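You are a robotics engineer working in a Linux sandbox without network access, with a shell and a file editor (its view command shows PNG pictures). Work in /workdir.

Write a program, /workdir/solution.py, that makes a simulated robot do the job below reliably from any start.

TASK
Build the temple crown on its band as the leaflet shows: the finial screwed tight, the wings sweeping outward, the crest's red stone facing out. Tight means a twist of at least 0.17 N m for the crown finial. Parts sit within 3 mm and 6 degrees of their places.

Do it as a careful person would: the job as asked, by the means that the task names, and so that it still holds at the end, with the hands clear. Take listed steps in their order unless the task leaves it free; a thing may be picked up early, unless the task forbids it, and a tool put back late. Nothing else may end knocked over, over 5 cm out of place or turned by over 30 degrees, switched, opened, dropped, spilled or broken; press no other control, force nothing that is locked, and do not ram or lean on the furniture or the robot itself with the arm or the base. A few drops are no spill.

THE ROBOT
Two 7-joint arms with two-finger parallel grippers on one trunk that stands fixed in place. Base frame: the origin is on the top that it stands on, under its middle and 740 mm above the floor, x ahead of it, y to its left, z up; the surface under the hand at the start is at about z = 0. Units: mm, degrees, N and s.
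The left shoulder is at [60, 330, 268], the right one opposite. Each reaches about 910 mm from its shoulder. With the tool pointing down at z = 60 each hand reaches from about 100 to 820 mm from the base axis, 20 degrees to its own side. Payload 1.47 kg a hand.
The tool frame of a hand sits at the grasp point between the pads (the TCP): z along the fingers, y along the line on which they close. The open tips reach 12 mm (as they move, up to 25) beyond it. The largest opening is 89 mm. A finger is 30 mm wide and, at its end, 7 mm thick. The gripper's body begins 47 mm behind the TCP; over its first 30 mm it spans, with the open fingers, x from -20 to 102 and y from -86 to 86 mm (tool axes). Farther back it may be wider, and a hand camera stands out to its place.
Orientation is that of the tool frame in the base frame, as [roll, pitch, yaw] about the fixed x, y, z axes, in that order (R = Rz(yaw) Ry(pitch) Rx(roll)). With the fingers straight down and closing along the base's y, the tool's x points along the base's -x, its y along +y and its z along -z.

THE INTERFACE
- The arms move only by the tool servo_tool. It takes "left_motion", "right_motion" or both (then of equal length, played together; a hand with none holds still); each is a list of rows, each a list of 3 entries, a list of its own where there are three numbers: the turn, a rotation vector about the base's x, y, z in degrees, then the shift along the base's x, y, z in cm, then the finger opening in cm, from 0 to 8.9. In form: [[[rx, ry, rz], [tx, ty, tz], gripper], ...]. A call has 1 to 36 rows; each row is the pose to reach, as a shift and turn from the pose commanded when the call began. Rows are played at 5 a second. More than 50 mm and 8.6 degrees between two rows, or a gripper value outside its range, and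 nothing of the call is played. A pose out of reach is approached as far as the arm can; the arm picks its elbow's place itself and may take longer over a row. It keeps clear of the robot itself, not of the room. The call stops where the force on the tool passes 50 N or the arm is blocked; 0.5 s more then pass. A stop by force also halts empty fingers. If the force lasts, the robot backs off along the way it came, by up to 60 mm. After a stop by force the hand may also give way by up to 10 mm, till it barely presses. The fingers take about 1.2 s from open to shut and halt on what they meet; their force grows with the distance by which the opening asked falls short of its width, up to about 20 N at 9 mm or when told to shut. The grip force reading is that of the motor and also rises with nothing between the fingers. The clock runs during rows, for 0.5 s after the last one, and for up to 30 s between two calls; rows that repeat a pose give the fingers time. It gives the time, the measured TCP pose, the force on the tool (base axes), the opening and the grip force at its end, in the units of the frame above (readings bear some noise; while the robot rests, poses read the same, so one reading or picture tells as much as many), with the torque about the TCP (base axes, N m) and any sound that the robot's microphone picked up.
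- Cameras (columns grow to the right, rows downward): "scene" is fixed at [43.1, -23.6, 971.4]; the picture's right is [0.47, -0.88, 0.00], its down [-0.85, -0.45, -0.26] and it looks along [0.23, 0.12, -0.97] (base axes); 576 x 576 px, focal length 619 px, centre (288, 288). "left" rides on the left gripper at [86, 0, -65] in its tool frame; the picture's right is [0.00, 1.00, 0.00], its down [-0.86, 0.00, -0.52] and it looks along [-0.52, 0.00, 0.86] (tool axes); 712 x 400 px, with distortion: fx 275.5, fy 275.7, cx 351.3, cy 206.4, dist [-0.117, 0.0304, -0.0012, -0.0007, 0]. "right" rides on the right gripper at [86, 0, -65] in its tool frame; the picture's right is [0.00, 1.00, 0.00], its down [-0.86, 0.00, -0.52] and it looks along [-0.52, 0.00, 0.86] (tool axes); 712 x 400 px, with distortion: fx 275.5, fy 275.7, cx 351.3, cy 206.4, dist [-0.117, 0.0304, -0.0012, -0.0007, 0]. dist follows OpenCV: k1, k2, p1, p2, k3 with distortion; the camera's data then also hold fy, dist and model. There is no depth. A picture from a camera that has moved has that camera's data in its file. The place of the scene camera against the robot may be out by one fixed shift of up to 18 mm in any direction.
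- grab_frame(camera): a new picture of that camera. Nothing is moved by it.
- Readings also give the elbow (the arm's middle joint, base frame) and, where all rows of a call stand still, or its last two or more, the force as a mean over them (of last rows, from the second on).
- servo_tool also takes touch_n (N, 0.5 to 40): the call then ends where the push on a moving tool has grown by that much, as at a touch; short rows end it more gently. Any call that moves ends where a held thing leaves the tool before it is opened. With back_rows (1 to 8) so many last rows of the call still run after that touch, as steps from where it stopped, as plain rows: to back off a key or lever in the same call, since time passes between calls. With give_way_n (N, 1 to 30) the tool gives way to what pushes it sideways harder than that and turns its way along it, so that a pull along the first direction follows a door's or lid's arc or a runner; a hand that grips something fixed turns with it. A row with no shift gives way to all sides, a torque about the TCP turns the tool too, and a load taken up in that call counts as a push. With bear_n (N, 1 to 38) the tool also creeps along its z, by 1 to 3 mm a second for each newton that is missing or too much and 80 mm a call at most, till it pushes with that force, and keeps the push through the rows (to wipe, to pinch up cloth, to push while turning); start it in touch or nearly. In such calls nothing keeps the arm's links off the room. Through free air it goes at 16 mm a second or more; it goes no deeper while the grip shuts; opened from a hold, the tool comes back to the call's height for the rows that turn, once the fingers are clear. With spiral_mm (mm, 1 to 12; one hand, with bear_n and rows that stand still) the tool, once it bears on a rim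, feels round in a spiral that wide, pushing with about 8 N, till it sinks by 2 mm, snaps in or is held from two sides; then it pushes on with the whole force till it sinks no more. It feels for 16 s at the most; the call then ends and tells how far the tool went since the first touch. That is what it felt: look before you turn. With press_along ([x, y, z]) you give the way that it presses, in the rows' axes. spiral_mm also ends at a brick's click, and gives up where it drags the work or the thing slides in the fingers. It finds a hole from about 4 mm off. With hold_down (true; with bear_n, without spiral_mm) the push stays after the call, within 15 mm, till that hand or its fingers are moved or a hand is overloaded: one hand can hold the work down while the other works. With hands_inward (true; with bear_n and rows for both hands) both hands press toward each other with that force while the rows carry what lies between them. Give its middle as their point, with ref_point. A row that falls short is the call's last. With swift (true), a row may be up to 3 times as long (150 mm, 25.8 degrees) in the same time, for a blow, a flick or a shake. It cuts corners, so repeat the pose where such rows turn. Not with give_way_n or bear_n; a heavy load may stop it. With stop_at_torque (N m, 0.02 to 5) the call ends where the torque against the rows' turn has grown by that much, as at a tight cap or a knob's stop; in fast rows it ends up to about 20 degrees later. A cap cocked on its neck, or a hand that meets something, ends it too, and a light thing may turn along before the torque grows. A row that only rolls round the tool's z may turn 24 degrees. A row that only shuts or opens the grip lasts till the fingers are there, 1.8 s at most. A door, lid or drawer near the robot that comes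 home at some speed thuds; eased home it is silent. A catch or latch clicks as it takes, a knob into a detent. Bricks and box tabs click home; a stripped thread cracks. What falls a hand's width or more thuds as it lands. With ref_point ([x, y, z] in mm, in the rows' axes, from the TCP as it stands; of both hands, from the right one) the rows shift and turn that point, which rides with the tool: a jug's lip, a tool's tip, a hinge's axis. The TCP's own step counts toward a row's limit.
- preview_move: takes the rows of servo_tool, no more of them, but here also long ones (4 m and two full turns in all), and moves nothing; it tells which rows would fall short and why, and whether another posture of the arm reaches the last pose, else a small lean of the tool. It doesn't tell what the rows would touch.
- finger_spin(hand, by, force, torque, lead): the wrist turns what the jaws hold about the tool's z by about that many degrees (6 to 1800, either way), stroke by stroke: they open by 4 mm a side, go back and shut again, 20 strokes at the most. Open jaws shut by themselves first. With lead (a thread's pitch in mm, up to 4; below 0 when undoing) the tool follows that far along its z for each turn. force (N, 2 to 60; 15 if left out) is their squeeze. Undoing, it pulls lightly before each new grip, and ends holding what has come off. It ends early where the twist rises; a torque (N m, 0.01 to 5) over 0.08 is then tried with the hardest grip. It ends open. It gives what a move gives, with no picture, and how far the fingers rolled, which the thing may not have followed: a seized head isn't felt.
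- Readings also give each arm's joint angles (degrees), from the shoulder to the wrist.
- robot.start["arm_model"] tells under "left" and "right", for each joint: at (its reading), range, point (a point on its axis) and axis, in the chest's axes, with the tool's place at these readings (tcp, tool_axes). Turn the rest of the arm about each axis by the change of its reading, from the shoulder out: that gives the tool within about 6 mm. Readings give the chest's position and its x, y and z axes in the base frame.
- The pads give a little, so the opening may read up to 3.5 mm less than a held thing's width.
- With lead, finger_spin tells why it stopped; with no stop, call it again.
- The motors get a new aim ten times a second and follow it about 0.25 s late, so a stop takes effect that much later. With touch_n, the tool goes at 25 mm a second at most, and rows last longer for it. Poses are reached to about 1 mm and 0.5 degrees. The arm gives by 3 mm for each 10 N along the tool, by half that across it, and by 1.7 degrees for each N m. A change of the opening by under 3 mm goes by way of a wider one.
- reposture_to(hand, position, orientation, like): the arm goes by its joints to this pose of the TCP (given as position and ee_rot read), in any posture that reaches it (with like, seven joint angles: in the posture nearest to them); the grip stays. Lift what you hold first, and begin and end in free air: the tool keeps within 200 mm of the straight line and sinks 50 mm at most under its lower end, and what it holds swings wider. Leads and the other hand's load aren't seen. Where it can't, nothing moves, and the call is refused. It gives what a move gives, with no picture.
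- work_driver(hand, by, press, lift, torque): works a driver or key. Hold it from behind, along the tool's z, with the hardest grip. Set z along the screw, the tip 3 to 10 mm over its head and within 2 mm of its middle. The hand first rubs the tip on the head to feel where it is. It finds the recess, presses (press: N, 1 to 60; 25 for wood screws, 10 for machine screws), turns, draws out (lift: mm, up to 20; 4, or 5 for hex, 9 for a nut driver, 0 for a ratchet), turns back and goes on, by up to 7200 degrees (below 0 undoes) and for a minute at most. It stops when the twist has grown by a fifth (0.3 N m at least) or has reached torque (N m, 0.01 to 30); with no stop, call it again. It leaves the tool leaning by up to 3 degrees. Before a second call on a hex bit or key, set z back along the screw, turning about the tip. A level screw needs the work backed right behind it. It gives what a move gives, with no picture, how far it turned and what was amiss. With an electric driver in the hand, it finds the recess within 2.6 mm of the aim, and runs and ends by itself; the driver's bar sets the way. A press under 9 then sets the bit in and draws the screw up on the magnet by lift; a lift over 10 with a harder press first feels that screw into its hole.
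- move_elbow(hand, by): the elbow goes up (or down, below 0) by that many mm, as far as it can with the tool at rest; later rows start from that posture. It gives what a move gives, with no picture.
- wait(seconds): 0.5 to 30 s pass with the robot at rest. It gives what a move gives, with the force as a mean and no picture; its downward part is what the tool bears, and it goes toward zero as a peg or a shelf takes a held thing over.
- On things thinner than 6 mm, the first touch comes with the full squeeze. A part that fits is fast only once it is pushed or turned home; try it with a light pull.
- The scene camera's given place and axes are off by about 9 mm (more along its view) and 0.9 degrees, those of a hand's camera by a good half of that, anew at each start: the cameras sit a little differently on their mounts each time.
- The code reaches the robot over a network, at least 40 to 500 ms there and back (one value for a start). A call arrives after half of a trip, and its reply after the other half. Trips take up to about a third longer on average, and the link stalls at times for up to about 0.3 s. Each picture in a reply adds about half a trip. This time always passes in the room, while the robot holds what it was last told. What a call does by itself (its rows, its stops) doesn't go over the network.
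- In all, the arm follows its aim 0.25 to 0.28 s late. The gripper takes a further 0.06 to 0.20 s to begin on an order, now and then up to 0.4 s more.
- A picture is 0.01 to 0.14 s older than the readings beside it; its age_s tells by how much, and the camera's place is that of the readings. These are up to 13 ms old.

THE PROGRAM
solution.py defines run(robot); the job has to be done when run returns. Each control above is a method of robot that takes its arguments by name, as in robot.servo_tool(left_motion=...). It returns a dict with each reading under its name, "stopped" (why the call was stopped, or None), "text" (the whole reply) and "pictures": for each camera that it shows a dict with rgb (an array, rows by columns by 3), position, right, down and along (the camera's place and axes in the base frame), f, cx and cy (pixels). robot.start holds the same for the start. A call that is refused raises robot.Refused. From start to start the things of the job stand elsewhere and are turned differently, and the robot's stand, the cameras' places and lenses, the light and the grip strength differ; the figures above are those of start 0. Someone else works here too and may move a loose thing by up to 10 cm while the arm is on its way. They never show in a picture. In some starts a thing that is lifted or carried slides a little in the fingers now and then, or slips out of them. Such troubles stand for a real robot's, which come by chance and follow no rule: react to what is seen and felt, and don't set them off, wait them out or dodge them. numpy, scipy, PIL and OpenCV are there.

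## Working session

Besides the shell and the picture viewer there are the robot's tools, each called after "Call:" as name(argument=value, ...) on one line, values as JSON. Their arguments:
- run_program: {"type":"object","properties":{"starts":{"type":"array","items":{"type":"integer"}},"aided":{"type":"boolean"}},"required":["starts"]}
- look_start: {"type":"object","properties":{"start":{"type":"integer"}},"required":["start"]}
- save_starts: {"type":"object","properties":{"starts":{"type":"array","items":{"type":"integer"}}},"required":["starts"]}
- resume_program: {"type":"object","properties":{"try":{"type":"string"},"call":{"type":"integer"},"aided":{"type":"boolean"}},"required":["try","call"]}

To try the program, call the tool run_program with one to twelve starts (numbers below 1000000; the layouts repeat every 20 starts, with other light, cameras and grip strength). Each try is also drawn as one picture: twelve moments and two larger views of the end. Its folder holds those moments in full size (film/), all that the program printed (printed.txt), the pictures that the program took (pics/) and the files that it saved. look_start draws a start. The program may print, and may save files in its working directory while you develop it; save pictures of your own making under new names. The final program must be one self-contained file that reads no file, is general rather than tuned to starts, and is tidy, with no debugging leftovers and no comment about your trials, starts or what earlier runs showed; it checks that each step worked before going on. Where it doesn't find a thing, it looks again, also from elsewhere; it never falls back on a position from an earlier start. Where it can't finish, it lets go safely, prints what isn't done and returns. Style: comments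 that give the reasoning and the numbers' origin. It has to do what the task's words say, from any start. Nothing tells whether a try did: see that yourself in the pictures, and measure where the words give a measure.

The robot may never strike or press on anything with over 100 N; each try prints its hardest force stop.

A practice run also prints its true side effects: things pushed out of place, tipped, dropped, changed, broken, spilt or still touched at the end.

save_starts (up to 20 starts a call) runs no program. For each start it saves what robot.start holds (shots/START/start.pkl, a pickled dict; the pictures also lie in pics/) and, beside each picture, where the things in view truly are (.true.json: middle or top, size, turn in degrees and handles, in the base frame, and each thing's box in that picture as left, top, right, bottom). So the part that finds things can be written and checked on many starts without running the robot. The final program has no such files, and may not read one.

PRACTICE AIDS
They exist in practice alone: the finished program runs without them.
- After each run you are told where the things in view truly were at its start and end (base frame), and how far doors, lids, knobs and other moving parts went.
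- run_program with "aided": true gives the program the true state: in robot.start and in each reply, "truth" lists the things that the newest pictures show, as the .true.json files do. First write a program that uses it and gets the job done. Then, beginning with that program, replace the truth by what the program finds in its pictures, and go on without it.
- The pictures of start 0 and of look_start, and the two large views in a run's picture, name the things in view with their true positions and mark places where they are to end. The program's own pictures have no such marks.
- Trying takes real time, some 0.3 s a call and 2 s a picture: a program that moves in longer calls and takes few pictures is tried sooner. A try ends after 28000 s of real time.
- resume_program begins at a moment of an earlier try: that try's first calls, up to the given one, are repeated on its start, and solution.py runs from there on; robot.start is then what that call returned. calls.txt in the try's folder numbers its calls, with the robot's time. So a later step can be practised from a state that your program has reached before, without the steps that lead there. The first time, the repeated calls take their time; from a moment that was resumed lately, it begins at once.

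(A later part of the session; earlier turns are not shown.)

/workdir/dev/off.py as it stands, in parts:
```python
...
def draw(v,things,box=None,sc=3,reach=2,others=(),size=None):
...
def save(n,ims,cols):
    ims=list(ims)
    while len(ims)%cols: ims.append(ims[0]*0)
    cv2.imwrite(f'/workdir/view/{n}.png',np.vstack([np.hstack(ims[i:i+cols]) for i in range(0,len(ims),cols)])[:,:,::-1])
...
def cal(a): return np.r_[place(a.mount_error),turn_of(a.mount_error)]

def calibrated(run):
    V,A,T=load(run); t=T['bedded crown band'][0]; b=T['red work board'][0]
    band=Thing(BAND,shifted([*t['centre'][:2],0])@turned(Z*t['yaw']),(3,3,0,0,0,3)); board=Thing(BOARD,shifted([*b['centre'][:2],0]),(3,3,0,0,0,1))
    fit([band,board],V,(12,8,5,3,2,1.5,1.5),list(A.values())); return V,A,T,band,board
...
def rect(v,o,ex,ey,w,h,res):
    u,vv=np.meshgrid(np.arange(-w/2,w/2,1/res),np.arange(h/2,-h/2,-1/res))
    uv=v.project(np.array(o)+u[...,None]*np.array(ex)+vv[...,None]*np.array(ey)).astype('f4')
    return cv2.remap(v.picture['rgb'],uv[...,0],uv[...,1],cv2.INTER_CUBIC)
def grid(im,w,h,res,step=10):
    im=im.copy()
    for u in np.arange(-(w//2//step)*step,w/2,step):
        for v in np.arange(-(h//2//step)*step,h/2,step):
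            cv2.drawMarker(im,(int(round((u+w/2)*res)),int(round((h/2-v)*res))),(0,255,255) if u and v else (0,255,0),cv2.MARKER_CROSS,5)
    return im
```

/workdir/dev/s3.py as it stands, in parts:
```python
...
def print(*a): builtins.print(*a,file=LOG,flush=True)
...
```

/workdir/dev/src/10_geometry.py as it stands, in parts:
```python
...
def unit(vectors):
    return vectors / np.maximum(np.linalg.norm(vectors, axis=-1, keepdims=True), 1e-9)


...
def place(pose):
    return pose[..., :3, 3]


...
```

```bash
cd /workdir; cat dev/src/30_arm.py
```

```text
# --------------------------------------------------------------------------- moving an arm

TRAVEL_FLOOR = 205  # a hand crosses the table above this: the finished crown is 189 mm high


class Trouble(Exception):
    """A step did not work out. It may be tried again."""


def still(opening, rows=1):
    return [[[0, 0, 0], [0, 0, 0], opening / 10]] * rows


def lean_and_heading(pose):
    """Splits a tool's orientation into a lean away from straight down and a heading."""
    lean = swing(-Z, pose[:3, 2])
    return turn_of(lean), heading_of((inverse(lean) @ pose)[:3, 0])


def straight(start, goal, step=40, turn=8):
    count = max(np.linalg.norm(place(goal) - place(start)) / step,
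                np.linalg.norm(turn_of(goal @ inverse(start))) / turn, 1)
    return [between(start, goal, share) for share in np.linspace(0, 1, int(np.ceil(count)) + 1)[1:]]


class Arm:
    """One arm with its gripper and camera."""

    def __init__(self, robot, side):
        self.robot, self.side, self.reply = robot, side, robot.start
        chest = shifted(robot.start["chest position"])
        chest[:3, :3] = np.array(robot.start["chest axes"]).T
        self.chain = Chain(robot.start["arm_model"][side], chest)
        self.shoulder = self.chain.points[0]
        self.opening = FULL_OPENING  # as ordered
        self.mount_error = np.eye(4)  # from the camera's given pose to its true one
        self.load = np.zeros((0, 3))  # points on what the hand holds, in the tool frame
        self.partner = None

    def reading(self, name):
        return np.array(self.reply[f"{self.side}_{name}"], float)

    @property
    def pose(self):
        pose = shifted(self.reading("position"))
        pose[:3, :3] = Rotation.from_euler("xyz", self.reading("ee_rot"), degrees=True).as_matrix()
        return pose

    @property
    def width(self):
        return float(np.clip(self.reading("width"), 0, FULL_OPENING))

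    @property
    def stopped(self):
        return self.reply["stopped"]

    def hand_solids(self):
        return [solid.at(self.pose) for solid in PALM + finger_solids(self.width)]

    def solids(self):
        joints = self.reading("joint angles")[None]
        # The upper arm leaves the shoulder sideways, along the second joint's axis.
        side = self.chain.forward(joints)[2][0, 1]
        links = np.vstack([self.shoulder, self.shoulder + 130 * side, self.chain.link_points(joints)[0]])
        return self.hand_solids() + [column(LINK_RADIUS, 0, np.linalg.norm(b - a)).at(shifted(a) @ swing(Z, b - a))
                                     for a, b in zip(links, links[1:])]

    def assess(self, poses, points, solids):
        """For each pose: degrees to spare in the joints, and the clearance of the given points and the links."""
        joints, spare = self.chain.solve(poses)
        links = self.chain.link_points(joints)
        return spare, np.minimum(clearance(moved(poses, points), solids), clearance(links, solids) - LINK_RADIUS)

    def call(self, control, **arguments):
        try:
            self.reply = getattr(self.robot, control)(**arguments)
        except self.robot.Refused as refusal:
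            raise Trouble(f"{control} was refused: {refusal}")

    def rows(self, rows, **options):
        self.call("servo_tool", **{self.side + "_motion": rows}, **options)

    def play(self, path, **options):
        """Follows the poses until the path ends or the robot stops."""
        origin = self.pose
        for first in range(0, len(path), 36):
            piece = path[first:first + 36]
            self.rows([[turn_of(pose @ inverse(origin)).tolist(), ((place(pose) - place(origin)) / 10).tolist(),
                        self.opening / 10] for pose in piece], **options)
            origin = piece[-1]
            if self.stopped:
                return

    def glide(self, goal, step=25, **options):
        self.play(straight(self.pose, goal, step), **options)

    def set_opening(self, opening):
        self.opening = float(np.clip(opening, 0, FULL_OPENING))
        self.rows(still(self.opening))

    def settle(self, goal):
        """Joint friction leaves a move up to 1.5 mm off; damped corrections bring that under 0.4 mm."""
        for _ in range(6):
            error = place(goal) - place(self.pose)
            if np.linalg.norm(error[:2]) < 0.4 and abs(error[2]) < 1.2:
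                return
            self.play([between(self.pose, goal, 0.7)])

    def crossing(self, goal, bulge, winding):
        """Poses from here to the goal, bent away from the shoulder and with a whole turn added if asked."""
        start = self.pose
        (lean, heading), (end_lean, end_heading) = lean_and_heading(start), lean_and_heading(goal)
        sweep, run = wrap(end_heading - heading) + winding, place(goal) - place(start)
        away = unit((place(start) + run / 2 - self.shoulder) * [1, 1, 0]) * bulge
        count = max((np.linalg.norm(run) + 4 * bulge) / 40, np.hypot(sweep, np.linalg.norm(end_lean - lean)) / 7, 1)
        return np.array([shifted(place(start) + run * s + away * 4 * s * (1 - s))
                         @ turned(lean + (end_lean - lean) * s) @ pointing(heading + sweep * s, 0)
                         for s in np.linspace(0, 1, int(np.ceil(count)) + 1)])

    def travel(self, goal, solids):
        """Goes up, across above everything on the table, and down to the goal."""
        points = np.vstack([hand_points(max(self.width, self.opening)), self.load])
        solids = solids + self.partner.solids()
        routes = []
        for bulge, winding, extra in itertools.product((0, 70, 140), (0, 360, -360), (0, 80)):
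            path = self.crossing(goal, bulge, winding)
            # Each pose is raised just as far as it needs, but the path never dips between its ends.
            needed = np.maximum(path[:, 2, 3], TRAVEL_FLOOR + extra - moved(path, points)[..., 2].min(axis=1)
                                + path[:, 2, 3])
            path[:, 2, 3] = np.minimum(np.maximum.accumulate(needed), np.maximum.accumulate(needed[::-1])[::-1])
            roll = np.unwrap(np.r_[self.reading("joint angles")[6], self.chain.solve(path)[0][:, 6]], period=360)
            if abs(roll[-1]) < 180:  # else the wrist would have to roll through its stop
                spare, room = self.assess(path, points, solids)
                routes.append((min(spare.min(), 8) + min(room.min(), 30) - (bulge + extra) / 100, len(routes), path))
                if spare.min() >= 8 and room.min() >= 30:
                    break
        if not routes:
            raise Trouble(f"the {self.side} arm has no route")
        path = max(routes)[2]
        legs = [self.pose, *path, goal]
        self.play([pose for a, b in zip(legs, legs[1:]) if not np.allclose(a, b, atol=1e-3)
                   for pose in straight(a, b, 45, 8.4)] + [goal])
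        if self.stopped:
            raise Trouble(f"the {self.side} arm was stopped on its way: {self.stopped}")
        self.raise_elbow()
        if np.linalg.norm(place(goal) - place(self.pose)) > 8 or np.linalg.norm(turn_of(goal @ inverse(self.pose))) > 4:
            raise Trouble(f"the {self.side} arm fell short of its goal")

    def raise_elbow(self):
        """The robot lets its elbow drift sideways on long moves; all plans count on an upright one."""
        if abs(self.reading("joint angles")[2] - self.chain.solve(self.pose[None])[0][0, 2]) > 25:
            self.call("move_elbow", hand=self.side, by=250)

    def park(self, solids):
        outward = np.sign(self.shoulder[1])
        goal = shifted(self.shoulder * [1, 1, 0] + [150, 360 * outward, 290]) @ pointing(30 * outward, 0)
        if np.linalg.norm(place(goal) - place(self.pose)) > 20:
            self.travel(goal, solids)

    def look(self):
        picture = self.robot.grab_frame(camera=self.side)["pictures"][self.side]
        return View(picture, self, self.pose, self.hand_solids() + self.partner.solids())
```

```bash
cd /workdir; cat dev/src/40_edges.py dev/src/50_shapes.py
```

```text
# --------------------------------------------------------------------------- shapes as a camera sees them

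# A tone is a mix of red, green and blue that is higher inside an edge than outside it.
BRIGHT = np.array([0.1, 0.7, 0.2])  # little red, so that the red felt counts as dark
GOLDEN = np.array([0.3, 0.8, -1.1])
GREY = np.array([-1.2, 0.8, 0.4])  # grey against the red felt
EITHER = np.zeros(3)  # any change of colour will do


def edge_samples(points, tangents, first, second, tone, sharp):
    """Rows of: point, tangent, normals of the two faces that meet there, tone, and whether it is a crease.

    A smooth edge shows only where it is the silhouette; a crease shows whenever its first face does.
    """
    columns = np.broadcast_arrays(points, unit(tangents), unit(first), unit(second), tone, np.full(3, float(sharp)))
    return np.concatenate(columns, axis=-1).reshape(-1, 18)[:, :16]


def line(a, b, first, second, tone, spacing=2.0):
    a, b = np.array(a, float), np.array(b, float)
    count = max(1, int(np.linalg.norm(b - a) / spacing))
    return edge_samples(a + np.outer((np.arange(count) + 0.5) / count, b - a), b - a, first, second, tone, True)


def rectangle(centre, half_x, half_y, tone, spacing=2.0):
    """The rim of a level face."""
    return np.vstack([line(centre + out * depth - along * (length - 1), centre + out * depth + along * (length - 1),
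                           Z, out, tone, spacing)
                      for out, depth, along, length in ((X, half_x, Y, half_y), (-X, half_x, Y, half_y),
                                                        (Y, half_y, X, half_x), (-Y, half_y, X, half_x))])


def spokes(count):
    angles = np.arange(count) * 2 * np.pi / count
    return np.stack([np.cos(angles), np.sin(angles), np.zeros(count)], axis=1)


def rim(radius, height, tone, up=1, side=(1, 0)):
    """The round edge of a level face that looks up (or down); side is the normal of the wall, (out, up)."""
    out = spokes(int(np.clip(radius * 3, 16, 100)))
    return edge_samples(out * radius + Z * height, np.cross(Z, out), Z * up, out * side[0] + Z * side[1], tone, True)


def wall(profile, tone):
    """The silhouette of a turned surface; the profile lists (radius, height) from the bottom upward."""
    profile, out, half_step = np.array(profile, float), spokes(60), np.tan(np.pi / 60)
    around, slopes = np.cross(Z, out), unit(np.diff(profile, axis=0))
    normals = [out * rise - Z * spread for spread, rise in slopes]
    samples = [edge_samples(out * radius + Z * height, around, below, above, tone, False)
               for (radius, height), below, above in zip(profile[1:], normals, normals[1:])
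               if np.cross(below[0], above[0])[1] < 0]  # a hollow is never a silhouette
    for low, high, (spread, rise), normal in zip(profile, profile[1:], slopes, normals):
        count = max(1, round(np.linalg.norm(high - low) / 2))
        skew = around * half_step * rise
        samples += [edge_samples(out * radius + Z * height, out * spread + Z * rise, normal + skew, normal - skew,
                                 tone, False)
                    for radius, height in low + np.outer((np.arange(count) + 0.5) / count, high - low)]
    return np.vstack(samples)


class Shape:
    """Edges for finding a thing in pictures, and solids that enclose it."""

    def __init__(self, name, edges, solids, self_hiding=False):
        self.name, self.edges, self.solids = name, np.vstack(edges), solids
        self.cores = solids if self_hiding else []

    def outline(self, eye):
        """The edges that show from the eye (in the shape's frame): points, tangents, outward directions, tones."""
        points, tangents, first, second, tones = (self.edges[:, k:k + 3] for k in range(0, 15, 3))
        sight = unit(eye - points)
        sees_first, sees_second = np.sum(first * sight, axis=1) > 0, np.sum(second * sight, axis=1) > 0
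        crease = sees_first & sees_second & (self.edges[:, 15] > 0)
        shown = np.flatnonzero((crease | (sees_first != sees_second))
                               & (np.abs(np.sum(tangents * sight, axis=1)) < 0.95))
        for core in self.cores:
            shown = shown[~core.hides(points[shown], eye, -0.6)]
        off_first = second - first * np.sum(first * second, axis=1, keepdims=True)
        outward = np.where(crease[:, None], off_first, first + second)[shown]
        across = unit(np.cross(tangents[shown], sight[shown]))
        return points[shown], tangents[shown], across * np.sign(np.sum(across * outward, axis=1))[:, None], tones[shown]


class Thing:
    """A shape at a pose. `doubt` is how far the pose may be off: mm along, then degrees about the axes of `axes`."""

    def __init__(self, shape, pose, doubt=(0,) * 6, axes=None):
        self.shape, self.pose, self.doubt = shape, pose, np.array(doubt, float)
        self.axes = shifted(place(pose)) if axes is None else axes
        self.support = 0.0  # the share of its edges that the last fit found in the pictures

    def solids(self):
        return [solid.at(self.pose) for solid in self.shape.solids]


class View:
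    """A picture from a hand camera."""

    def __init__(self, picture, arm, tool, hiders):
        self.picture, self.arm, self.tool, self.hiders = picture, arm, tool, hiders
        self.rgb = cv2.GaussianBlur(picture["rgb"].astype(np.float32), (0, 0), 0.6)

    @property
    def camera(self):
        # The tool's reading is good to 0.2 mm; the place that comes with a picture only to 1 mm.
        return self.tool @ CAMERA_MOUNT @ self.arm.mount_error

    def project(self, points):
        """Pixel positions, by OpenCV's lens model; points far outside the picture get one outside it."""
        camera, lens = self.camera, self.picture
        local = (points - place(camera)) @ camera[:3, :3]
        depth = np.maximum(local[..., 2], 1e-3)
        x, y = np.clip(local[..., 0] / depth, -2.5, 2.5), np.clip(local[..., 1] / depth, -2.5, 2.5)
        k1, k2, p1, p2, k3 = lens["dist"]
        r2 = x * x + y * y
        gain = 1 + r2 * (k1 + r2 * (k2 + r2 * k3))
        return np.stack([lens["f"] * (x * gain + 2 * p1 * x * y + p2 * (r2 + 2 * x * x)) + lens["cx"],
                         lens["fy"] * (y * gain + p1 * (r2 + 2 * y * y) + 2 * p2 * x * y) + lens["cy"]], axis=-1)

    def shows(self, points, others=()):
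        """Whether the points are in the picture with no finger or other solid in front of them."""
        pixels = self.project(points)
        shown = np.all((pixels > 6) & (pixels < np.array(self.rgb.shape[1::-1]) - 7), axis=-1)
        for solid in itertools.chain(self.hiders, others):
            shown[shown] = ~solid.hides(points[shown], place(self.camera), 1.0)
        return shown

    def colours(self, pixels):
        grid = pixels.reshape(len(pixels), -1, 2).astype(np.float32)
        found = cv2.remap(self.rgb, grid, None, cv2.INTER_LINEAR, borderMode=cv2.BORDER_REPLICATE)
        return found.reshape(pixels.shape[:-1] + (3,))


def edge_strength(inner, outer, tones):
    """The step of the tone from outside to inside, as a share of the brightness there."""
    step = inner - outer
    toned = np.where(np.any(tones != 0, axis=-1), np.sum(step * tones, axis=-1), np.linalg.norm(step, axis=-1) / 1.5)
    return toned, toned / ((inner + outer).mean(axis=-1) / 2 + 30)


def firmness(contrast):
    """0 for grain and soft shading, 1 for a clear edge."""
    return np.clip((contrast - 0.03) / 0.12, 0, 1)


def match_edges(thing, view, reach, others=()):
    """Searches across each expected edge, up to `reach` pixels, for the real one.

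    Returns the edge points, the pixels that the edge moves per mm of each, the pixels that it is off,
    and how firmly it was found.
    """
    points, tangents, outward, tones = thing.shape.outline(moved(inverse(thing.pose), place(view.camera))[0])
    points, rotation = moved(thing.pose, points), thing.pose[:3, :3]
    shown = view.shows(points, others)
    if not shown.any():
        return np.zeros((0, 3)), np.zeros((0, 3)), np.zeros(0), np.zeros(0)
    points, tangents, outward = points[shown], tangents[shown] @ rotation.T, outward[shown] @ rotation.T
    pixels = view.project(points)
    along = unit(view.project(points + tangents * 0.1) - pixels)
    normals = along[:, ::-1] * [1, -1]
    rates = np.sum((view.project(points + outward * 0.1) - pixels) * normals, axis=1, keepdims=True) / 0.1
    normals *= np.sign(rates)
    offsets = np.arange(-reach - 1.5, reach + 1.6, 0.5)
    profiles = np.mean([view.colours((pixels + along * side)[:, None] + normals[:, None] * offsets[:, None])
                        for side in (-1, 0, 1)], axis=0)
    step, contrast = edge_strength(profiles[:, :-4], profiles[:, 4:], tones[shown, None])
    before, peak, after, offsets = step[:, :-2], step[:, 1:-1], step[:, 2:], offsets[3:-3]
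    firm = firmness(contrast[:, 1:-1]) * (peak >= before) * (peak > after)
    best = np.arange(len(points)), np.argmax(firm * (np.abs(contrast[:, 1:-1]) ** 0.5)
                                             * np.exp(-(offsets / reach) ** 2), axis=1)
    fraction = (after[best] - before[best]) / np.maximum(2 * (2 * peak[best] - before[best] - after[best]), 1e-6)
    return points, outward * np.abs(rates), offsets[best[1]] + 0.5 * np.clip(fraction, -0.5, 0.5), firm[best]


MOUNT_DOUBT = np.array([8, 8, 8, 0.7, 0.7, 0.7])  # mm and degrees by which a camera may sit off its mount
EDGE_NOISE = 1.0  # pixels; more than the grain, since neighbouring samples err together


def nudged(pose, axes, change):
    return axes @ shifted(change[:3]) @ turned(change[3:]) @ inverse(axes) @ pose


def fit(things, views, reaches, calibrate=(), others=()):
    """Moves the things, and the mounts of the cameras named, until the shapes' edges lie on the pictures' edges.

    This is Gauss-Newton with the doubts as priors. The search narrows from one reach to the next.
    """
    doubt = np.concatenate([thing.doubt for thing in things] + [MOUNT_DOUBT for _ in calibrate])
    origins = [thing.pose for thing in things] + [arm.mount_error for arm in calibrate]
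    change = np.zeros(len(doubt))
    for reach in reaches:
        normal, pull = np.zeros((len(doubt),) * 2), np.zeros(len(doubt))
        for number, thing in enumerate(things):
            blockers = list(others) + [solid for other in things if other is not thing for solid in other.solids()]
            found = expected = 0
            for view in views:
                points, rates, offsets, firm = match_edges(thing, view, reach, blockers)
                found, expected = found + np.sum(firm * np.exp(-offsets ** 2)), expected + len(points)
                jacobian = np.zeros((len(points), len(doubt)))
                movers = [(number, thing.axes, 1)] + [(len(things) + k, view.camera, -1)
                                                      for k, arm in enumerate(calibrate) if arm is view.arm]
                for k, axes, sign in movers:
                    levers = np.radians(np.cross(points - place(axes), rates))
                    jacobian[:, 6 * k:6 * k + 6] = sign * np.hstack([rates @ axes[:3, :3], levers @ axes[:3, :3]])
                weights = firm / (1 + (offsets / (reach / 3)) ** 2) ** 2 / EDGE_NOISE ** 2
                normal += jacobian.T @ (jacobian * weights[:, None])
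                pull += jacobian.T @ (offsets * weights)
            thing.support = found / max(expected, 20)
        prior = 1 / np.maximum(doubt, 1e-4) ** 2
        change += np.linalg.solve(normal + np.diag(prior), pull - prior * change)
        for thing, origin, step in zip(things, origins, change.reshape(-1, 6)):
            thing.pose = nudged(origin, thing.axes, step)
        for arm, origin, step in zip(calibrate, origins[len(things):], change.reshape(-1, 6)[len(things):]):
            arm.mount_error = origin @ nudged(np.eye(4), np.eye(4), step)


# --------------------------------------------------------------------------- the crown's parts
# All sizes were measured from calibrated hand camera pictures.

BOARD_TOP = 12
BOARD = Shape("board", [rectangle(Z * BOARD_TOP, 149.9, 309.9, -BRIGHT, 10),
                        rectangle(Z * 11.2, 159.8, 319.7, BRIGHT, 10)], [])

# The band's frame: z up from the table, the crest's socket toward -y.
ROD_TOP, SOCKET_TOP, SOCKET_FLOOR = 158, 60, 47
SOCKETS = [(0, 40, 12.4), (47.5, 0, 9.4), (-47.5, 0, 9.4), (0, -40, 9.4)]  # x, y, half the length
BAND = Shape("band",
             [rim(35.1, 64.9, BRIGHT), rim(75.1, 32.8, GREY), wall([(2.6, 75), (2.6, 140)], EITHER)]
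             + [rectangle(np.array([x, y, SOCKET_TOP - 0.3]), half, 5.25, BRIGHT) for x, y, half in SOCKETS]
             + [rectangle(np.array([x, y, SOCKET_TOP + 0.2]), half - 2.9, 2.35, -BRIGHT) for x, y, half in SOCKETS],
             [column(75, BOARD_TOP, 33), column(35.5, 33, 65), column(3, 65, ROD_TOP)]
             + [Solid([x - half, y - 5.25, 44], [x + half, y + 5.25, SOCKET_TOP]) for x, y, half in SOCKETS],
             self_hiding=True)
```

```bash
cd /workdir; cat dev/off.py dev/s3.py dev/s1.py dev/mk.py
```

```text
# offline helpers
import pickle,glob,time,sys
for f in sorted(glob.glob('/workdir/dev/src/[1-7]*.py')): exec(compile(open(f).read(),f,'exec'))
np.set_printoptions(precision=2,suppress=True,linewidth=200)
class FA:
    def __init__(s,side): s.side=side; s.mount_error=np.eye(4)
def mkview(p,a,tool,w): return View(p,a,tool,[s.at(tool) for s in PALM[:2]+finger_solids(w)])
def load(run):
    d=pickle.load(open(run+'/data.pkl','rb')); A={h:FA(h) for h in('left','right')}
    V=[mkview(p,A[p['side']],shifted(-p.get('bias',np.zeros(3)))@p['tool'],p['width']) for p in d['views']]
    T={}
    for t in d['truth']: T.setdefault(t['name'],[]).append(t)
    for n,t in d['start'].items():
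        if len(T.get(n,[]))<len(t): T[n]=t
    return V,A,T
def draw(v,things,box=None,sc=3,reach=2,others=(),size=None):
    im=cv2.resize(v.picture['rgb'],None,fx=sc,fy=sc,interpolation=cv2.INTER_CUBIC)
    for t in things:
        P,r,o,f=match_edges(t,v,reach,others)
        for u,oo,ff in zip(v.project(P),o,f):
            c=(0,255,0) if ff>.3 and abs(oo)<.7 else (255,255,0) if ff>.3 else (0,128,255)
            cv2.circle(im,tuple(((u+.5)*sc*16-8).astype(int)),14,c,-1,cv2.LINE_AA,4)
    if box is not None:
        c,half=box; u=v.project(np.array(c,float)); d=np.linalg.norm(c-place(v.camera)); h=int(half*275/d*sc)
        im=cv2.getRectSubPix(im,(2*h,2*h),tuple(((u+.5)*sc).astype(float)))
        im=cv2.resize(im,(size or 400,)*2,interpolation=cv2.INTER_AREA if 2*h>(size or 400) else cv2.INTER_CUBIC)
    return im[::-1,::-1]
def save(n,ims,cols):
    ims=list(ims)
    while len(ims)%cols: ims.append(ims[0]*0)
    cv2.imwrite(f'/workdir/view/{n}.png',np.vstack([np.hstack(ims[i:i+cols]) for i in range(0,len(ims),cols)])[:,:,::-1])
RUNS=[r for r in sorted(glob.glob('/workdir/runs/01[01]_start*')) if not r.endswith('t5')]
def cal(a): return np.r_[place(a.mount_error),turn_of(a.mount_error)]

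def calibrated(run):
    V,A,T=load(run); t=T['bedded crown band'][0]; b=T['red work board'][0]
    band=Thing(BAND,shifted([*t['centre'][:2],0])@turned(Z*t['yaw']),(3,3,0,0,0,3)); board=Thing(BOARD,shifted([*b['centre'][:2],0]),(3,3,0,0,0,1))
    fit([band,board],V,(12,8,5,3,2,1.5,1.5),list(A.values())); return V,A,T,band,board
def old(run,name,A):
    p=pickle.load(open(f'/workdir/runs/{run}/{name}.pkl','rb'))
    if 'tools' in p:
        Ts={}
        for h,(t,R) in p['tools'].items(): M=shifted(t); M[:3,:3]=R; Ts[h]=M
        h=min(Ts,key=lambda h:np.linalg.norm(place(Ts[h]@CAMERA_MOUNT)-p['position'])); v=mkview(p,A[h],Ts[h],p['widths'][h]); v.tools=Ts; return v
    C=shifted(p['position']); C[:3,:3]=Rotation.from_matrix(np.array([p['right'],p['down'],p['along']]).T).as_matrix()
    return lambda h: mkview(p,A[h],C@inverse(CAMERA_MOUNT),89)
def rect(v,o,ex,ey,w,h,res):
    u,vv=np.meshgrid(np.arange(-w/2,w/2,1/res),np.arange(h/2,-h/2,-1/res))
    uv=v.project(np.array(o)+u[...,None]*np.array(ex)+vv[...,None]*np.array(ey)).astype('f4')
    return cv2.remap(v.picture['rgb'],uv[...,0],uv[...,1],cv2.INTER_CUBIC)
def grid(im,w,h,res,step=10):
    im=im.copy()
    for u in np.arange(-(w//2//step)*step,w/2,step):
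        for v in np.arange(-(h//2//step)*step,h/2,step):
            cv2.drawMarker(im,(int(round((u+w/2)*res)),int(round((h/2-v)*res))),(0,255,255) if u and v else (0,255,0),cv2.MARKER_CROSS,5)
    return im

import pickle,builtins
np.set_printoptions(precision=1,suppress=True,linewidth=200)
LEAF=[Solid([0,-900,-100],[400,900,400],frame=shifted([495,0,0])@turned(Y*33))]
LOG=open("log.txt","w")
def print(*a): builtins.print(*a,file=LOG,flush=True)
def run(robot):
    L,R=Arm(robot,'left'),Arm(robot,'right'); L.partner,R.partner=R,L
    solids=STAND+LEAF; data=[]
    T={}
    for t in robot.start['truth']: T.setdefault(t['name'],[]).append(t)
    B=np.array(T['bedded crown band'][0]['centre'],float); B[2]=60
    Yb=T['red work board'][0]['centre'][1]
    things=[Solid([-999,-999,0],[999,999,14]),Solid([0,Yb+325,0],[999,999,155]),Solid([0,-999,0],[999,Yb-325,45]),column(76,0,70,*B[:2]),column(6,0,160,*B[:2])]
    for n,ts in T.items():
        for t in ts:
            if ('crown' in n or 'crest' in n) and 'band' not in n and 'leaflet' not in n: things.append(column(t['size'][0]/2,0,t['foot_top_z'][1],*t['centre'][:2]))
    def shot(arm,goals,tag):
        goals=np.array(goals); pts=hand_points(89)
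        spare,room=arm.assess(goals,pts,solids+arm.partner.solids()+things)
        sc=np.minimum(spare,12)+np.minimum(room,15)-np.arange(len(goals))*.01; k=np.argmax(sc)
        if spare[k]<5 or room[k]<12: print('skip',tag); return
        try: arm.travel(goals[k],solids)
        except Trouble as e: print('TROUBLE',e)
        arm.rows(still(89,2))
        p=dict(arm.look().picture); p.update(side=arm.side,tag=tag,tool=arm.pose,width=arm.width,joints=arm.reading('joint angles')); data.append(p)
        print(tag,arm.side[0],k,'spare %.0f room %.0f'%(spare[k],room[k]),place(goals[k]),'err',place(arm.pose-goals[k]),arm.reading('joint angles').round(),arm.reply['clock'])
    def aim(target,head,tilt,dist,off=0):
        Rt=pointing(head,tilt); C=Rt@CAMERA_MOUNT@turned(X*off)
        return shifted(target-C[:3,2]*dist-place(C))@Rt
    L.park(solids); arm=R
    az=heading_of(B-arm.shoulder)
    for rel,tilt,dist in((-140,5,240),(-70,0,240),(0,31,260),(0,-5,240),(70,0,240),(140,5,240)):
        shot(arm,[aim(B,az+rel+d,tilt+e,dist) for d in(0,10,-10,20,-20,30,-30) for e in(0,-10,10,-20)],'orbit')
    for n in('large crown tier','medium crown tier','small crown tier','crown finial'):
        c=np.array(T[n][0]['centre'],float); az=heading_of(c-arm.shoulder)
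        for rel,tilt in((-90,-30),(0,-10),(100,-30)):
            shot(arm,[aim(c,az+rel+d,tilt+e,dist,-15) for dist in(125,150) for e in(0,10) for d in(0,15,-15,30,-30,45,-45)],n)
    for n,i in(('round crown fan',0),('crown wing',0),('crown wing',1),('leaf crest',0)):
        c=np.array(T[n][i]['centre'],float)
        for head in(0,155,-155):
            shot(arm,[aim(c,head+d,tilt,dist,-15) for dist in(150,175) for tilt in(-30,-20,-10) for d in(0,15,-15,30,-30)],n+str(i))
    arm.park(solids)
    pickle.dump(dict(views=data,truth=robot.grab_frame(camera='scene')['truth'],start=T),open('data.pkl','wb'))

import pickle
np.set_printoptions(precision=1,suppress=True,linewidth=200)
LEAF=[Solid([0,-900,-100],[400,900,400],frame=shifted([495,0,0])@turned(Y*33))]
LOG=open("log.txt","w")
import builtins
def print(*a): builtins.print(*a,file=LOG,flush=True)
def run(robot):
    L,R=Arm(robot,'left'),Arm(robot,'right'); L.partner,R.partner=R,L
    solids=STAND+LEAF; data=[]
    T={}
    for t in robot.start['truth']: T.setdefault(t['name'],[]).append(t)
    B=np.array(T['bedded crown band'][0]['centre'],float); B[2]=60
    def shot(arm,goals,tag):
        goals=np.array(goals); pts=hand_points(89)
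        spare,room=arm.assess(goals,pts,solids+arm.partner.solids()+[Solid([-999,-999,0],[999,999,170])])
        k=np.argmax(np.minimum(spare,20)+np.minimum(room,30)-np.arange(len(goals))*.01)
        t0=arm.reply['clock']
        try: arm.travel(goals[k],solids)
        except Trouble as e: print('TROUBLE',e)
        b0=arm.bias.copy(); p=dict(arm.picture()); p.update(side=arm.side,tag=tag,tool=arm.pose,width=arm.width,joints=arm.reading('joint angles'),bias=arm.bias.copy()); data.append(p)
        print(tag,arm.side[0],k,'spare %.0f room %.0f'%(spare[k],room[k]),place(goals[k]),'err',place(arm.pose-goals[k]),arm.reading('joint angles').round(),arm.chain.solve(goals[k:k+1])[0][0].round(),'bias',arm.bias,arm.reply['clock'])
    def aim(target,head,tilt,dist):
        Rt=pointing(head,tilt); C=Rt@CAMERA_MOUNT
        return shifted(target-C[:3,2]*dist-place(C))@Rt
    L.park(solids)
    for arm,ys in((R,(-300,-80)),(L,(280,80))):
        for y in ys:
            t=np.array([290.,y,0]); az=heading_of(t-arm.shoulder)
            shot(arm,[aim(t,d,tl,360) for d in(0,15,-15,30,-30) for tl in(25,15,5)],'over')
        az=heading_of(B-arm.shoulder)
        for rel,tilt,dist in((0,31,260),(-70,0,240),(-140,5,240),(0,-5,240),(70,0,240),(140,5,240)):
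            shot(arm,[aim(B,az+rel+d,tilt+e,dist) for d in(0,10,-10,20,-20,30,-30) for e in(0,-10,10,-20)],'orbit')
        arm.park(solids)
    pickle.dump(dict(views=data,truth=robot.grab_frame(camera='scene')['truth'],start=T),open('data.pkl','wb'))
import pickle,sys,cv2,numpy as np
d=pickle.load(open(sys.argv[1]+'/data.pkl','rb'))
ims=[cv2.resize(v['rgb'][::-1,::-1,::-1],None,fx=.6,fy=.6,interpolation=cv2.INTER_AREA) for v in d['views']]
cv2.imwrite('view/a.png',np.vstack([np.hstack(ims[i:i+4]) for i in range(0,16,4)]))
```

```bash
cd /workdir; grep -c . runs/013_start3/calls.txt; cut -c1-260 runs/013_start3/calls.txt | sed -n 18,50p; grep -h -A1 TROUBLE runs/013_start{7,16}/log.txt
```

```text
80
18 38.3 s grab_frame
19 41.9 s servo_tool
20 43.0 s servo_tool
21 43.2 s grab_frame
22 51.5 s servo_tool
23 53.2 s servo_tool
24 54.2 s servo_tool
25 54.4 s grab_frame
26 62.6 s servo_tool
27 63.7 s servo_tool
28 64.7 s servo_tool
29 64.9 s grab_frame
30 72.2 s servo_tool
31 73.3 s servo_tool
32 73.4 s grab_frame
33 76.5 s servo_tool
34 77.6 s servo_tool
35 77.7 s grab_frame
36 78.8 s servo_tool
37 79.9 s servo_tool
38 80.1 s grab_frame
39 81.1 s servo_tool
40 82.2 s servo_tool
41 82.3 s grab_frame
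42 87.3 s servo_tool
43 88.4 s servo_tool
44 88.5 s grab_frame
45 94.1 s servo_tool
46 95.2 s servo_tool
47 95.4 s grab_frame
48 101.0 s servo_tool
49 102.1 s servo_tool
50 102.3 s grab_frame
TROUBLE the right arm fell short of its goal
medium crown tier r 14 spare 62 room 20 [142.  129.   48.6] err [  3.   -0.8 171. ] [ 59.   8.  22. 108.  -2.  74.   6.] 78.6
--
TROUBLE the right arm fell short of its goal
crown finial r 5 spare 54 room 17 [232.3 179.7  49.8] err [  8.8  -0.4 186.7] [ 42.   1.  29. 120.  -2.  40. -51.] 123.2
```

```bash
cd /workdir; cat > dev/v3.py <<'E'
exec(open('/workdir/dev/off.py').read())
D={}
for r in('013_start3','013_start7','013_start16'):
    V,A,T,band,board=calibrated('runs/'+r); D[r]=V,A,T
    print(r,band.support,board.support,cal(A['right']),place(band.pose),T['bedded crown band'][0]['centre'])
for key,names in(('a',('large crown tier','medium crown tier')),('b',('small crown tier','crown finial'))):
  ims=[]
  for n in names:
    for r,(V,A,T) in D.items():
        t=T[n][0]
        for v in V:
            if v.picture['tag']==n and np.linalg.norm(place(v.camera)-t['centre'])<200:
                ims.append(draw(v,[],(np.array(t['centre']),t['size'][0]*.5+14),4,size=300)); print(n,r,t['centre'],t['size'],place(v.camera)-t['centre'])
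  save(key,ims,5)
E
python3 dev/v3.py
```

```text
013_start3 0.7070644329612344 0.7657038518314989 [ 3.58  2.47  0.49 -0.37 -0.17 -0.82] [335.88  40.08   0.  ] [336.0, 40.0, 85.0]
013_start7 0.7058032618178156 0.6814702788536138 [-1.49 -5.32  1.4  -0.35  0.79 -0.31] [260.01 -49.86   0.  ] [260.0, -50.0, 85.0]
013_start16 0.6424128819846976 0.5295509815316666 [-1.16 -1.1  12.15  0.09 -0.26  0.18] [381.89 -88.93   0.  ] [382.0, -89.0, 85.0]
large crown tier 013_start3 [278.0, 306.0, 28.0] [56.0, 56.0, 31.0] [ 72.83 -85.69  56.07]
large crown tier 013_start7 [445.0, -58.0, 28.0] [56.0, 56.0, 31.0] [ -17.52 -116.33   45.64]
large crown tier 013_start7 [445.0, -58.0, 28.0] [56.0, 56.0, 31.0] [58.18 73.94 82.77]
large crown tier 013_start7 [445.0, -58.0, 28.0] [56.0, 56.0, 31.0] [-83.01  79.83  45.38]
large crown tier 013_start16 [163.0, -74.0, 28.0] [56.0, 56.0, 31.0] [ 85.24 -62.36  41.98]
large crown tier 013_start16 [163.0, -74.0, 28.0] [56.0, 56.0, 31.0] [34.13 90.6  60.3 ]
large crown tier 013_start16 [163.0, -74.0, 28.0] [56.0, 56.0, 31.0] [-105.26   -7.36   40.55]
medium crown tier 013_start3 [130.0, 140.0, 14.0] [44.0, 44.0, 27.0] [134.7    9.    63.65]
medium crown tier 013_start7 [137.0, 101.0, 14.0] [44.0, 44.0, 27.0] [135.36 -22.44  56.27]
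medium crown tier 013_start16 [274.0, 41.0, 26.0] [44.0, 44.0, 27.0] [124.83  34.82  53.87]
medium crown tier 013_start16 [274.0, 41.0, 26.0] [44.0, 44.0, 27.0] [45.78 84.69 60.15]
medium crown tier 013_start16 [274.0, 41.0, 26.0] [44.0, 44.0, 27.0] [-126.57   45.44   27.79]
small crown tier 013_start7 [352.0, 63.0, 24.0] [32.0, 32.0, 23.0] [112.97 -81.41  55.64]
small crown tier 013_start7 [352.0, 63.0, 24.0] [32.0, 32.0, 23.0] [62.35 85.9  65.71]
small crown tier 013_start7 [352.0, 63.0, 24.0] [32.0, 32.0, 23.0] [-106.25   90.98   55.28]
small crown tier 013_start16 [426.0, 201.0, 24.0] [32.0, 32.0, 23.0] [  55.89 -115.78   54.44]
crown finial 013_start3 [418.0, 216.0, 33.0] [25.0, 25.0, 42.0] [  54.33 -109.81   31.3 ]
crown finial 013_start3 [418.0, 216.0, 33.0] [25.0, 25.0, 42.0] [-116.1    21.78   31.28]
crown finial 013_start7 [163.0, 236.0, 33.0] [25.0, 25.0, 42.0] [  84.9  -120.36   31.75]
crown finial 013_start16 [244.0, 188.0, 33.0] [25.0, 25.0, 42.0] [ 92.39 -61.95  22.23]
```

View /workdir/view/a.png

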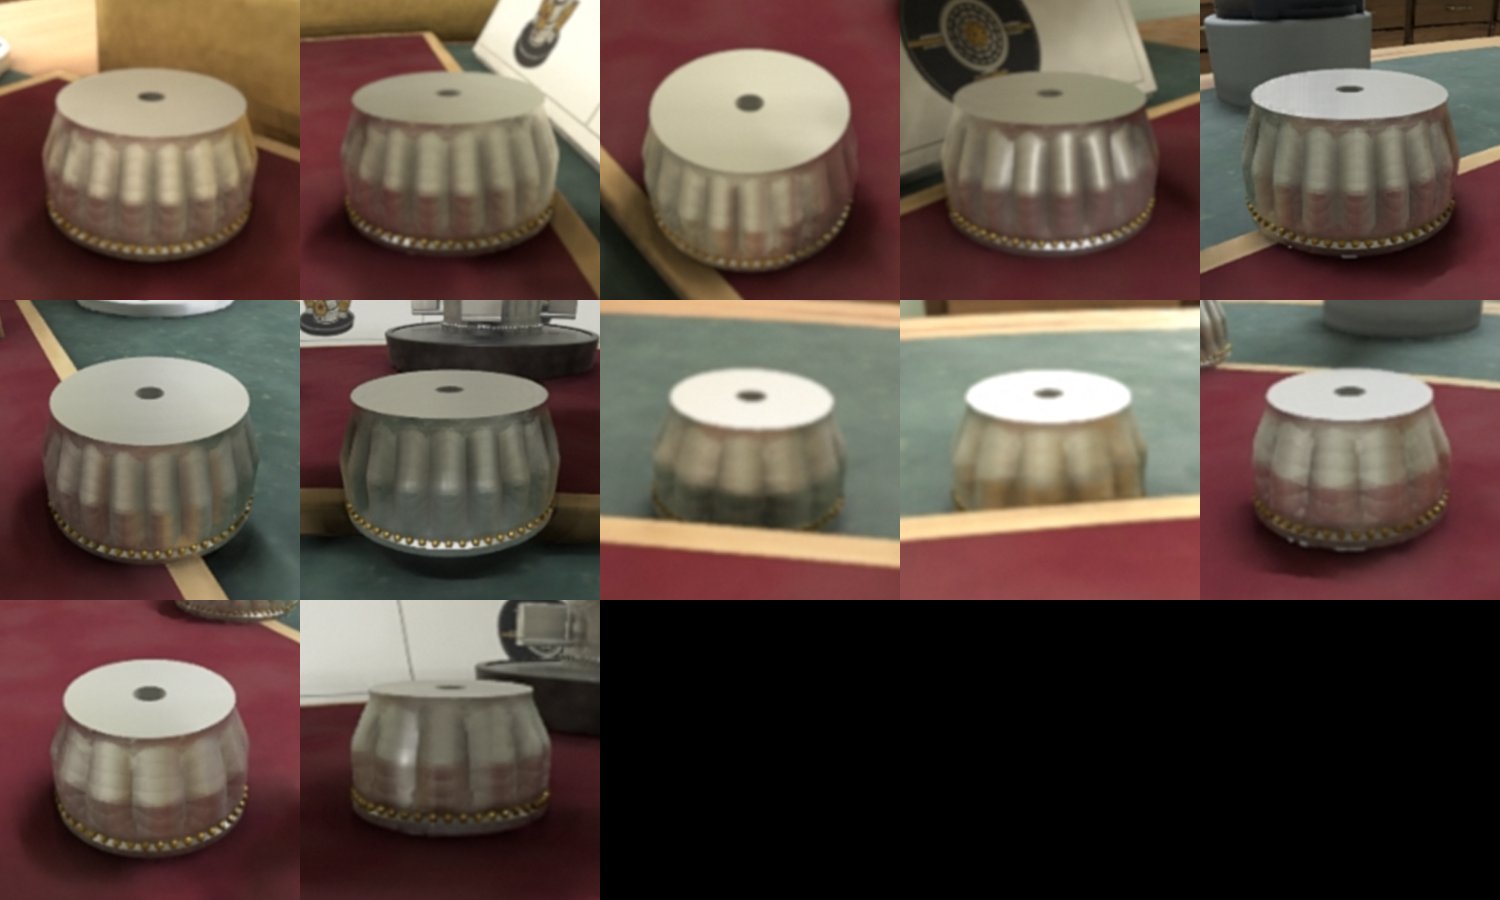

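View /workdir/view/b.png

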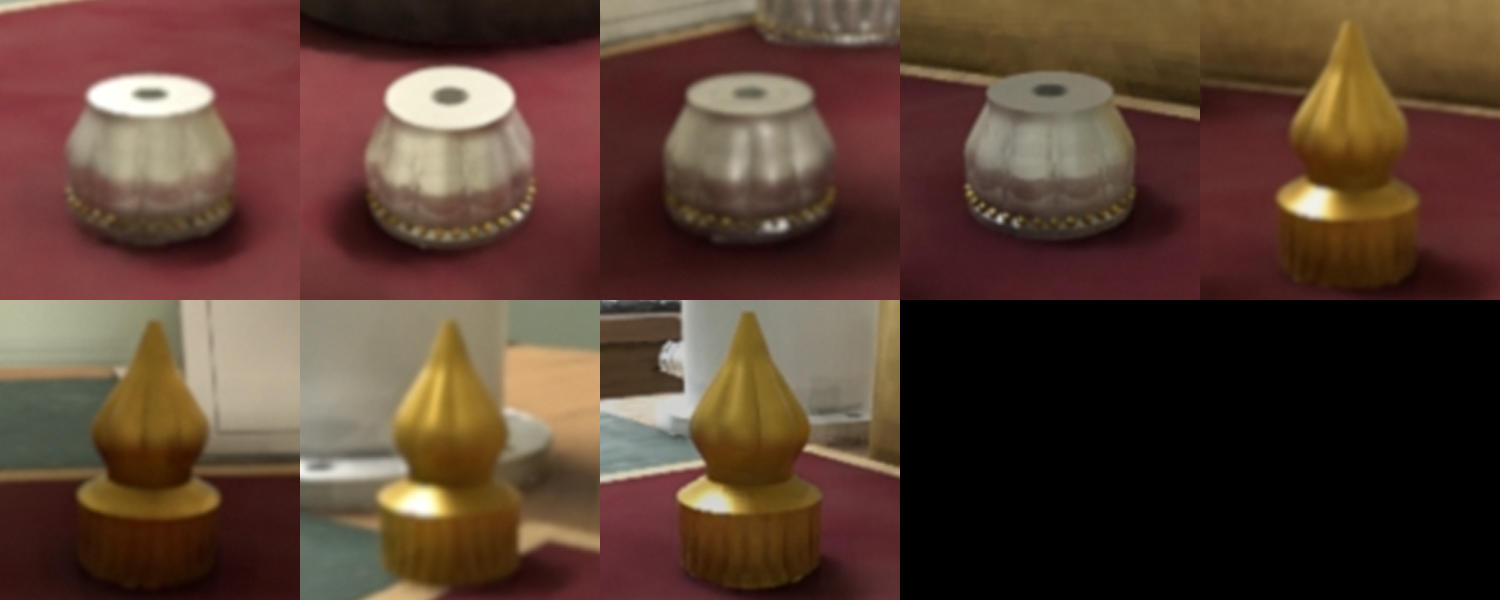

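```bash
cd /workdir; cat > dev/v4.py <<'E'
exec(open('/workdir/dev/off.py').read())
D={}
for r in('013_start3','013_start7','013_start16'):
    V,A,T,band,board=calibrated('runs/'+r); D[r]=V,A,T
pickle.dump({r:{h:a.mount_error for h,a in A.items()} for r,(V,A,T) in D.items()},open('dev/cal13.pkl','wb'))
ims=[]
for n,r,k in(('large crown tier','013_start7',0),('large crown tier','013_start16',2),('medium crown tier','013_start16',2),('small crown tier','013_start16',0),('crown finial','013_start16',0),('crown finial','013_start3',1)):
    V,A,T=D[r]; t=T[n][0]
    v=[v for v in V if v.picture['tag']==n and np.linalg.norm(place(v.camera)-t['centre'])<200][k]
    c=np.array([*t['centre'][:2],32.]); ex=unit(np.cross(Z,place(v.camera)-c))
    ims.append(grid(rect(v,c,ex,Z,62,62,8),62,62,8,5))
save('a',ims,3)
ims=[]
for n,i in(('round crown fan',0),('crown wing',0),('crown wing',1),('leaf crest',0)):
  for r,(V,A,T) in D.items():
    t=T[n][i]
    for v in V:
        if v.picture['tag']==n+str(i) and np.linalg.norm(place(v.camera)-t['centre'])<220:
            ims.append(draw(v,[],(np.array(t['centre']),60),4,size=250)); print(len(ims)-1,n,i,r,t['centre'],t['size'],place(v.camera)-t['centre'])
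save('b',ims,6)
E
python3 dev/v4.py
```

```text
0 round crown fan 0 013_start3 [355.0, -150.0, 60.0] [82.0, 4.0, 94.0] [142.43  81.    46.25]
1 round crown fan 0 013_start3 [355.0, -150.0, 60.0] [82.0, 4.0, 94.0] [-139.41   68.55   69.6 ]
2 round crown fan 0 013_start3 [355.0, -150.0, 60.0] [82.0, 4.0, 94.0] [-137.39  -20.76   96.61]
3 round crown fan 0 013_start7 [355.0, -250.0, 60.0] [82.0, 4.0, 94.0] [148.22  88.81  35.66]
4 round crown fan 0 013_start7 [355.0, -250.0, 60.0] [82.0, 4.0, 94.0] [-124.98  101.35   65.86]
5 round crown fan 0 013_start7 [355.0, -250.0, 60.0] [82.0, 4.0, 94.0] [ -83.03 -121.76   93.53]
6 round crown fan 0 013_start16 [355.0, -250.0, 60.0] [82.0, 4.0, 94.0] [139.44 -79.03  36.19]
7 round crown fan 0 013_start16 [355.0, -250.0, 60.0] [82.0, 4.0, 94.0] [-117.4    97.65   62.69]
8 round crown fan 0 013_start16 [355.0, -250.0, 60.0] [82.0, 4.0, 94.0] [ -77.75 -114.69   88.3 ]
9 crown wing 0 013_start3 [275.0, -105.0, 46.0] [36.0, 4.0, 65.0] [-128.33  113.63   47.12]
10 crown wing 0 013_start3 [275.0, -105.0, 46.0] [36.0, 4.0, 65.0] [-119.63  -19.88   87.27]
11 crown wing 0 013_start7 [275.0, -205.0, 46.0] [36.0, 4.0, 65.0] [-81.67 112.84  56.03]
12 crown wing 0 013_start16 [275.0, -205.0, 46.0] [36.0, 4.0, 65.0] [-78.88 109.45  28.66]
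13 crown wing 1 013_start3 [275.0, -205.0, 46.0] [36.0, 4.0, 65.0] [-94.25  80.76  82.38]
14 leaf crest 0 013_start3 [195.0, -150.0, 48.0] [39.0, 4.0, 69.0] [127.94  67.69 100.86]
15 leaf crest 0 013_start3 [195.0, -150.0, 48.0] [39.0, 4.0, 69.0] [-102.12   92.26   58.38]
16 leaf crest 0 013_start7 [195.0, -250.0, 48.0] [39.0, 4.0, 69.0] [126.72  74.79  91.83]
17 leaf crest 0 013_start7 [195.0, -250.0, 48.0] [39.0, 4.0, 69.0] [-100.29  139.89   36.79]
18 leaf crest 0 013_start16 [195.0, -250.0, 48.0] [39.0, 4.0, 69.0] [118.29  70.35  87.35]
19 leaf crest 0 013_start16 [195.0, -250.0, 48.0] [39.0, 4.0, 69.0] [-92.65 130.46  35.19]
```

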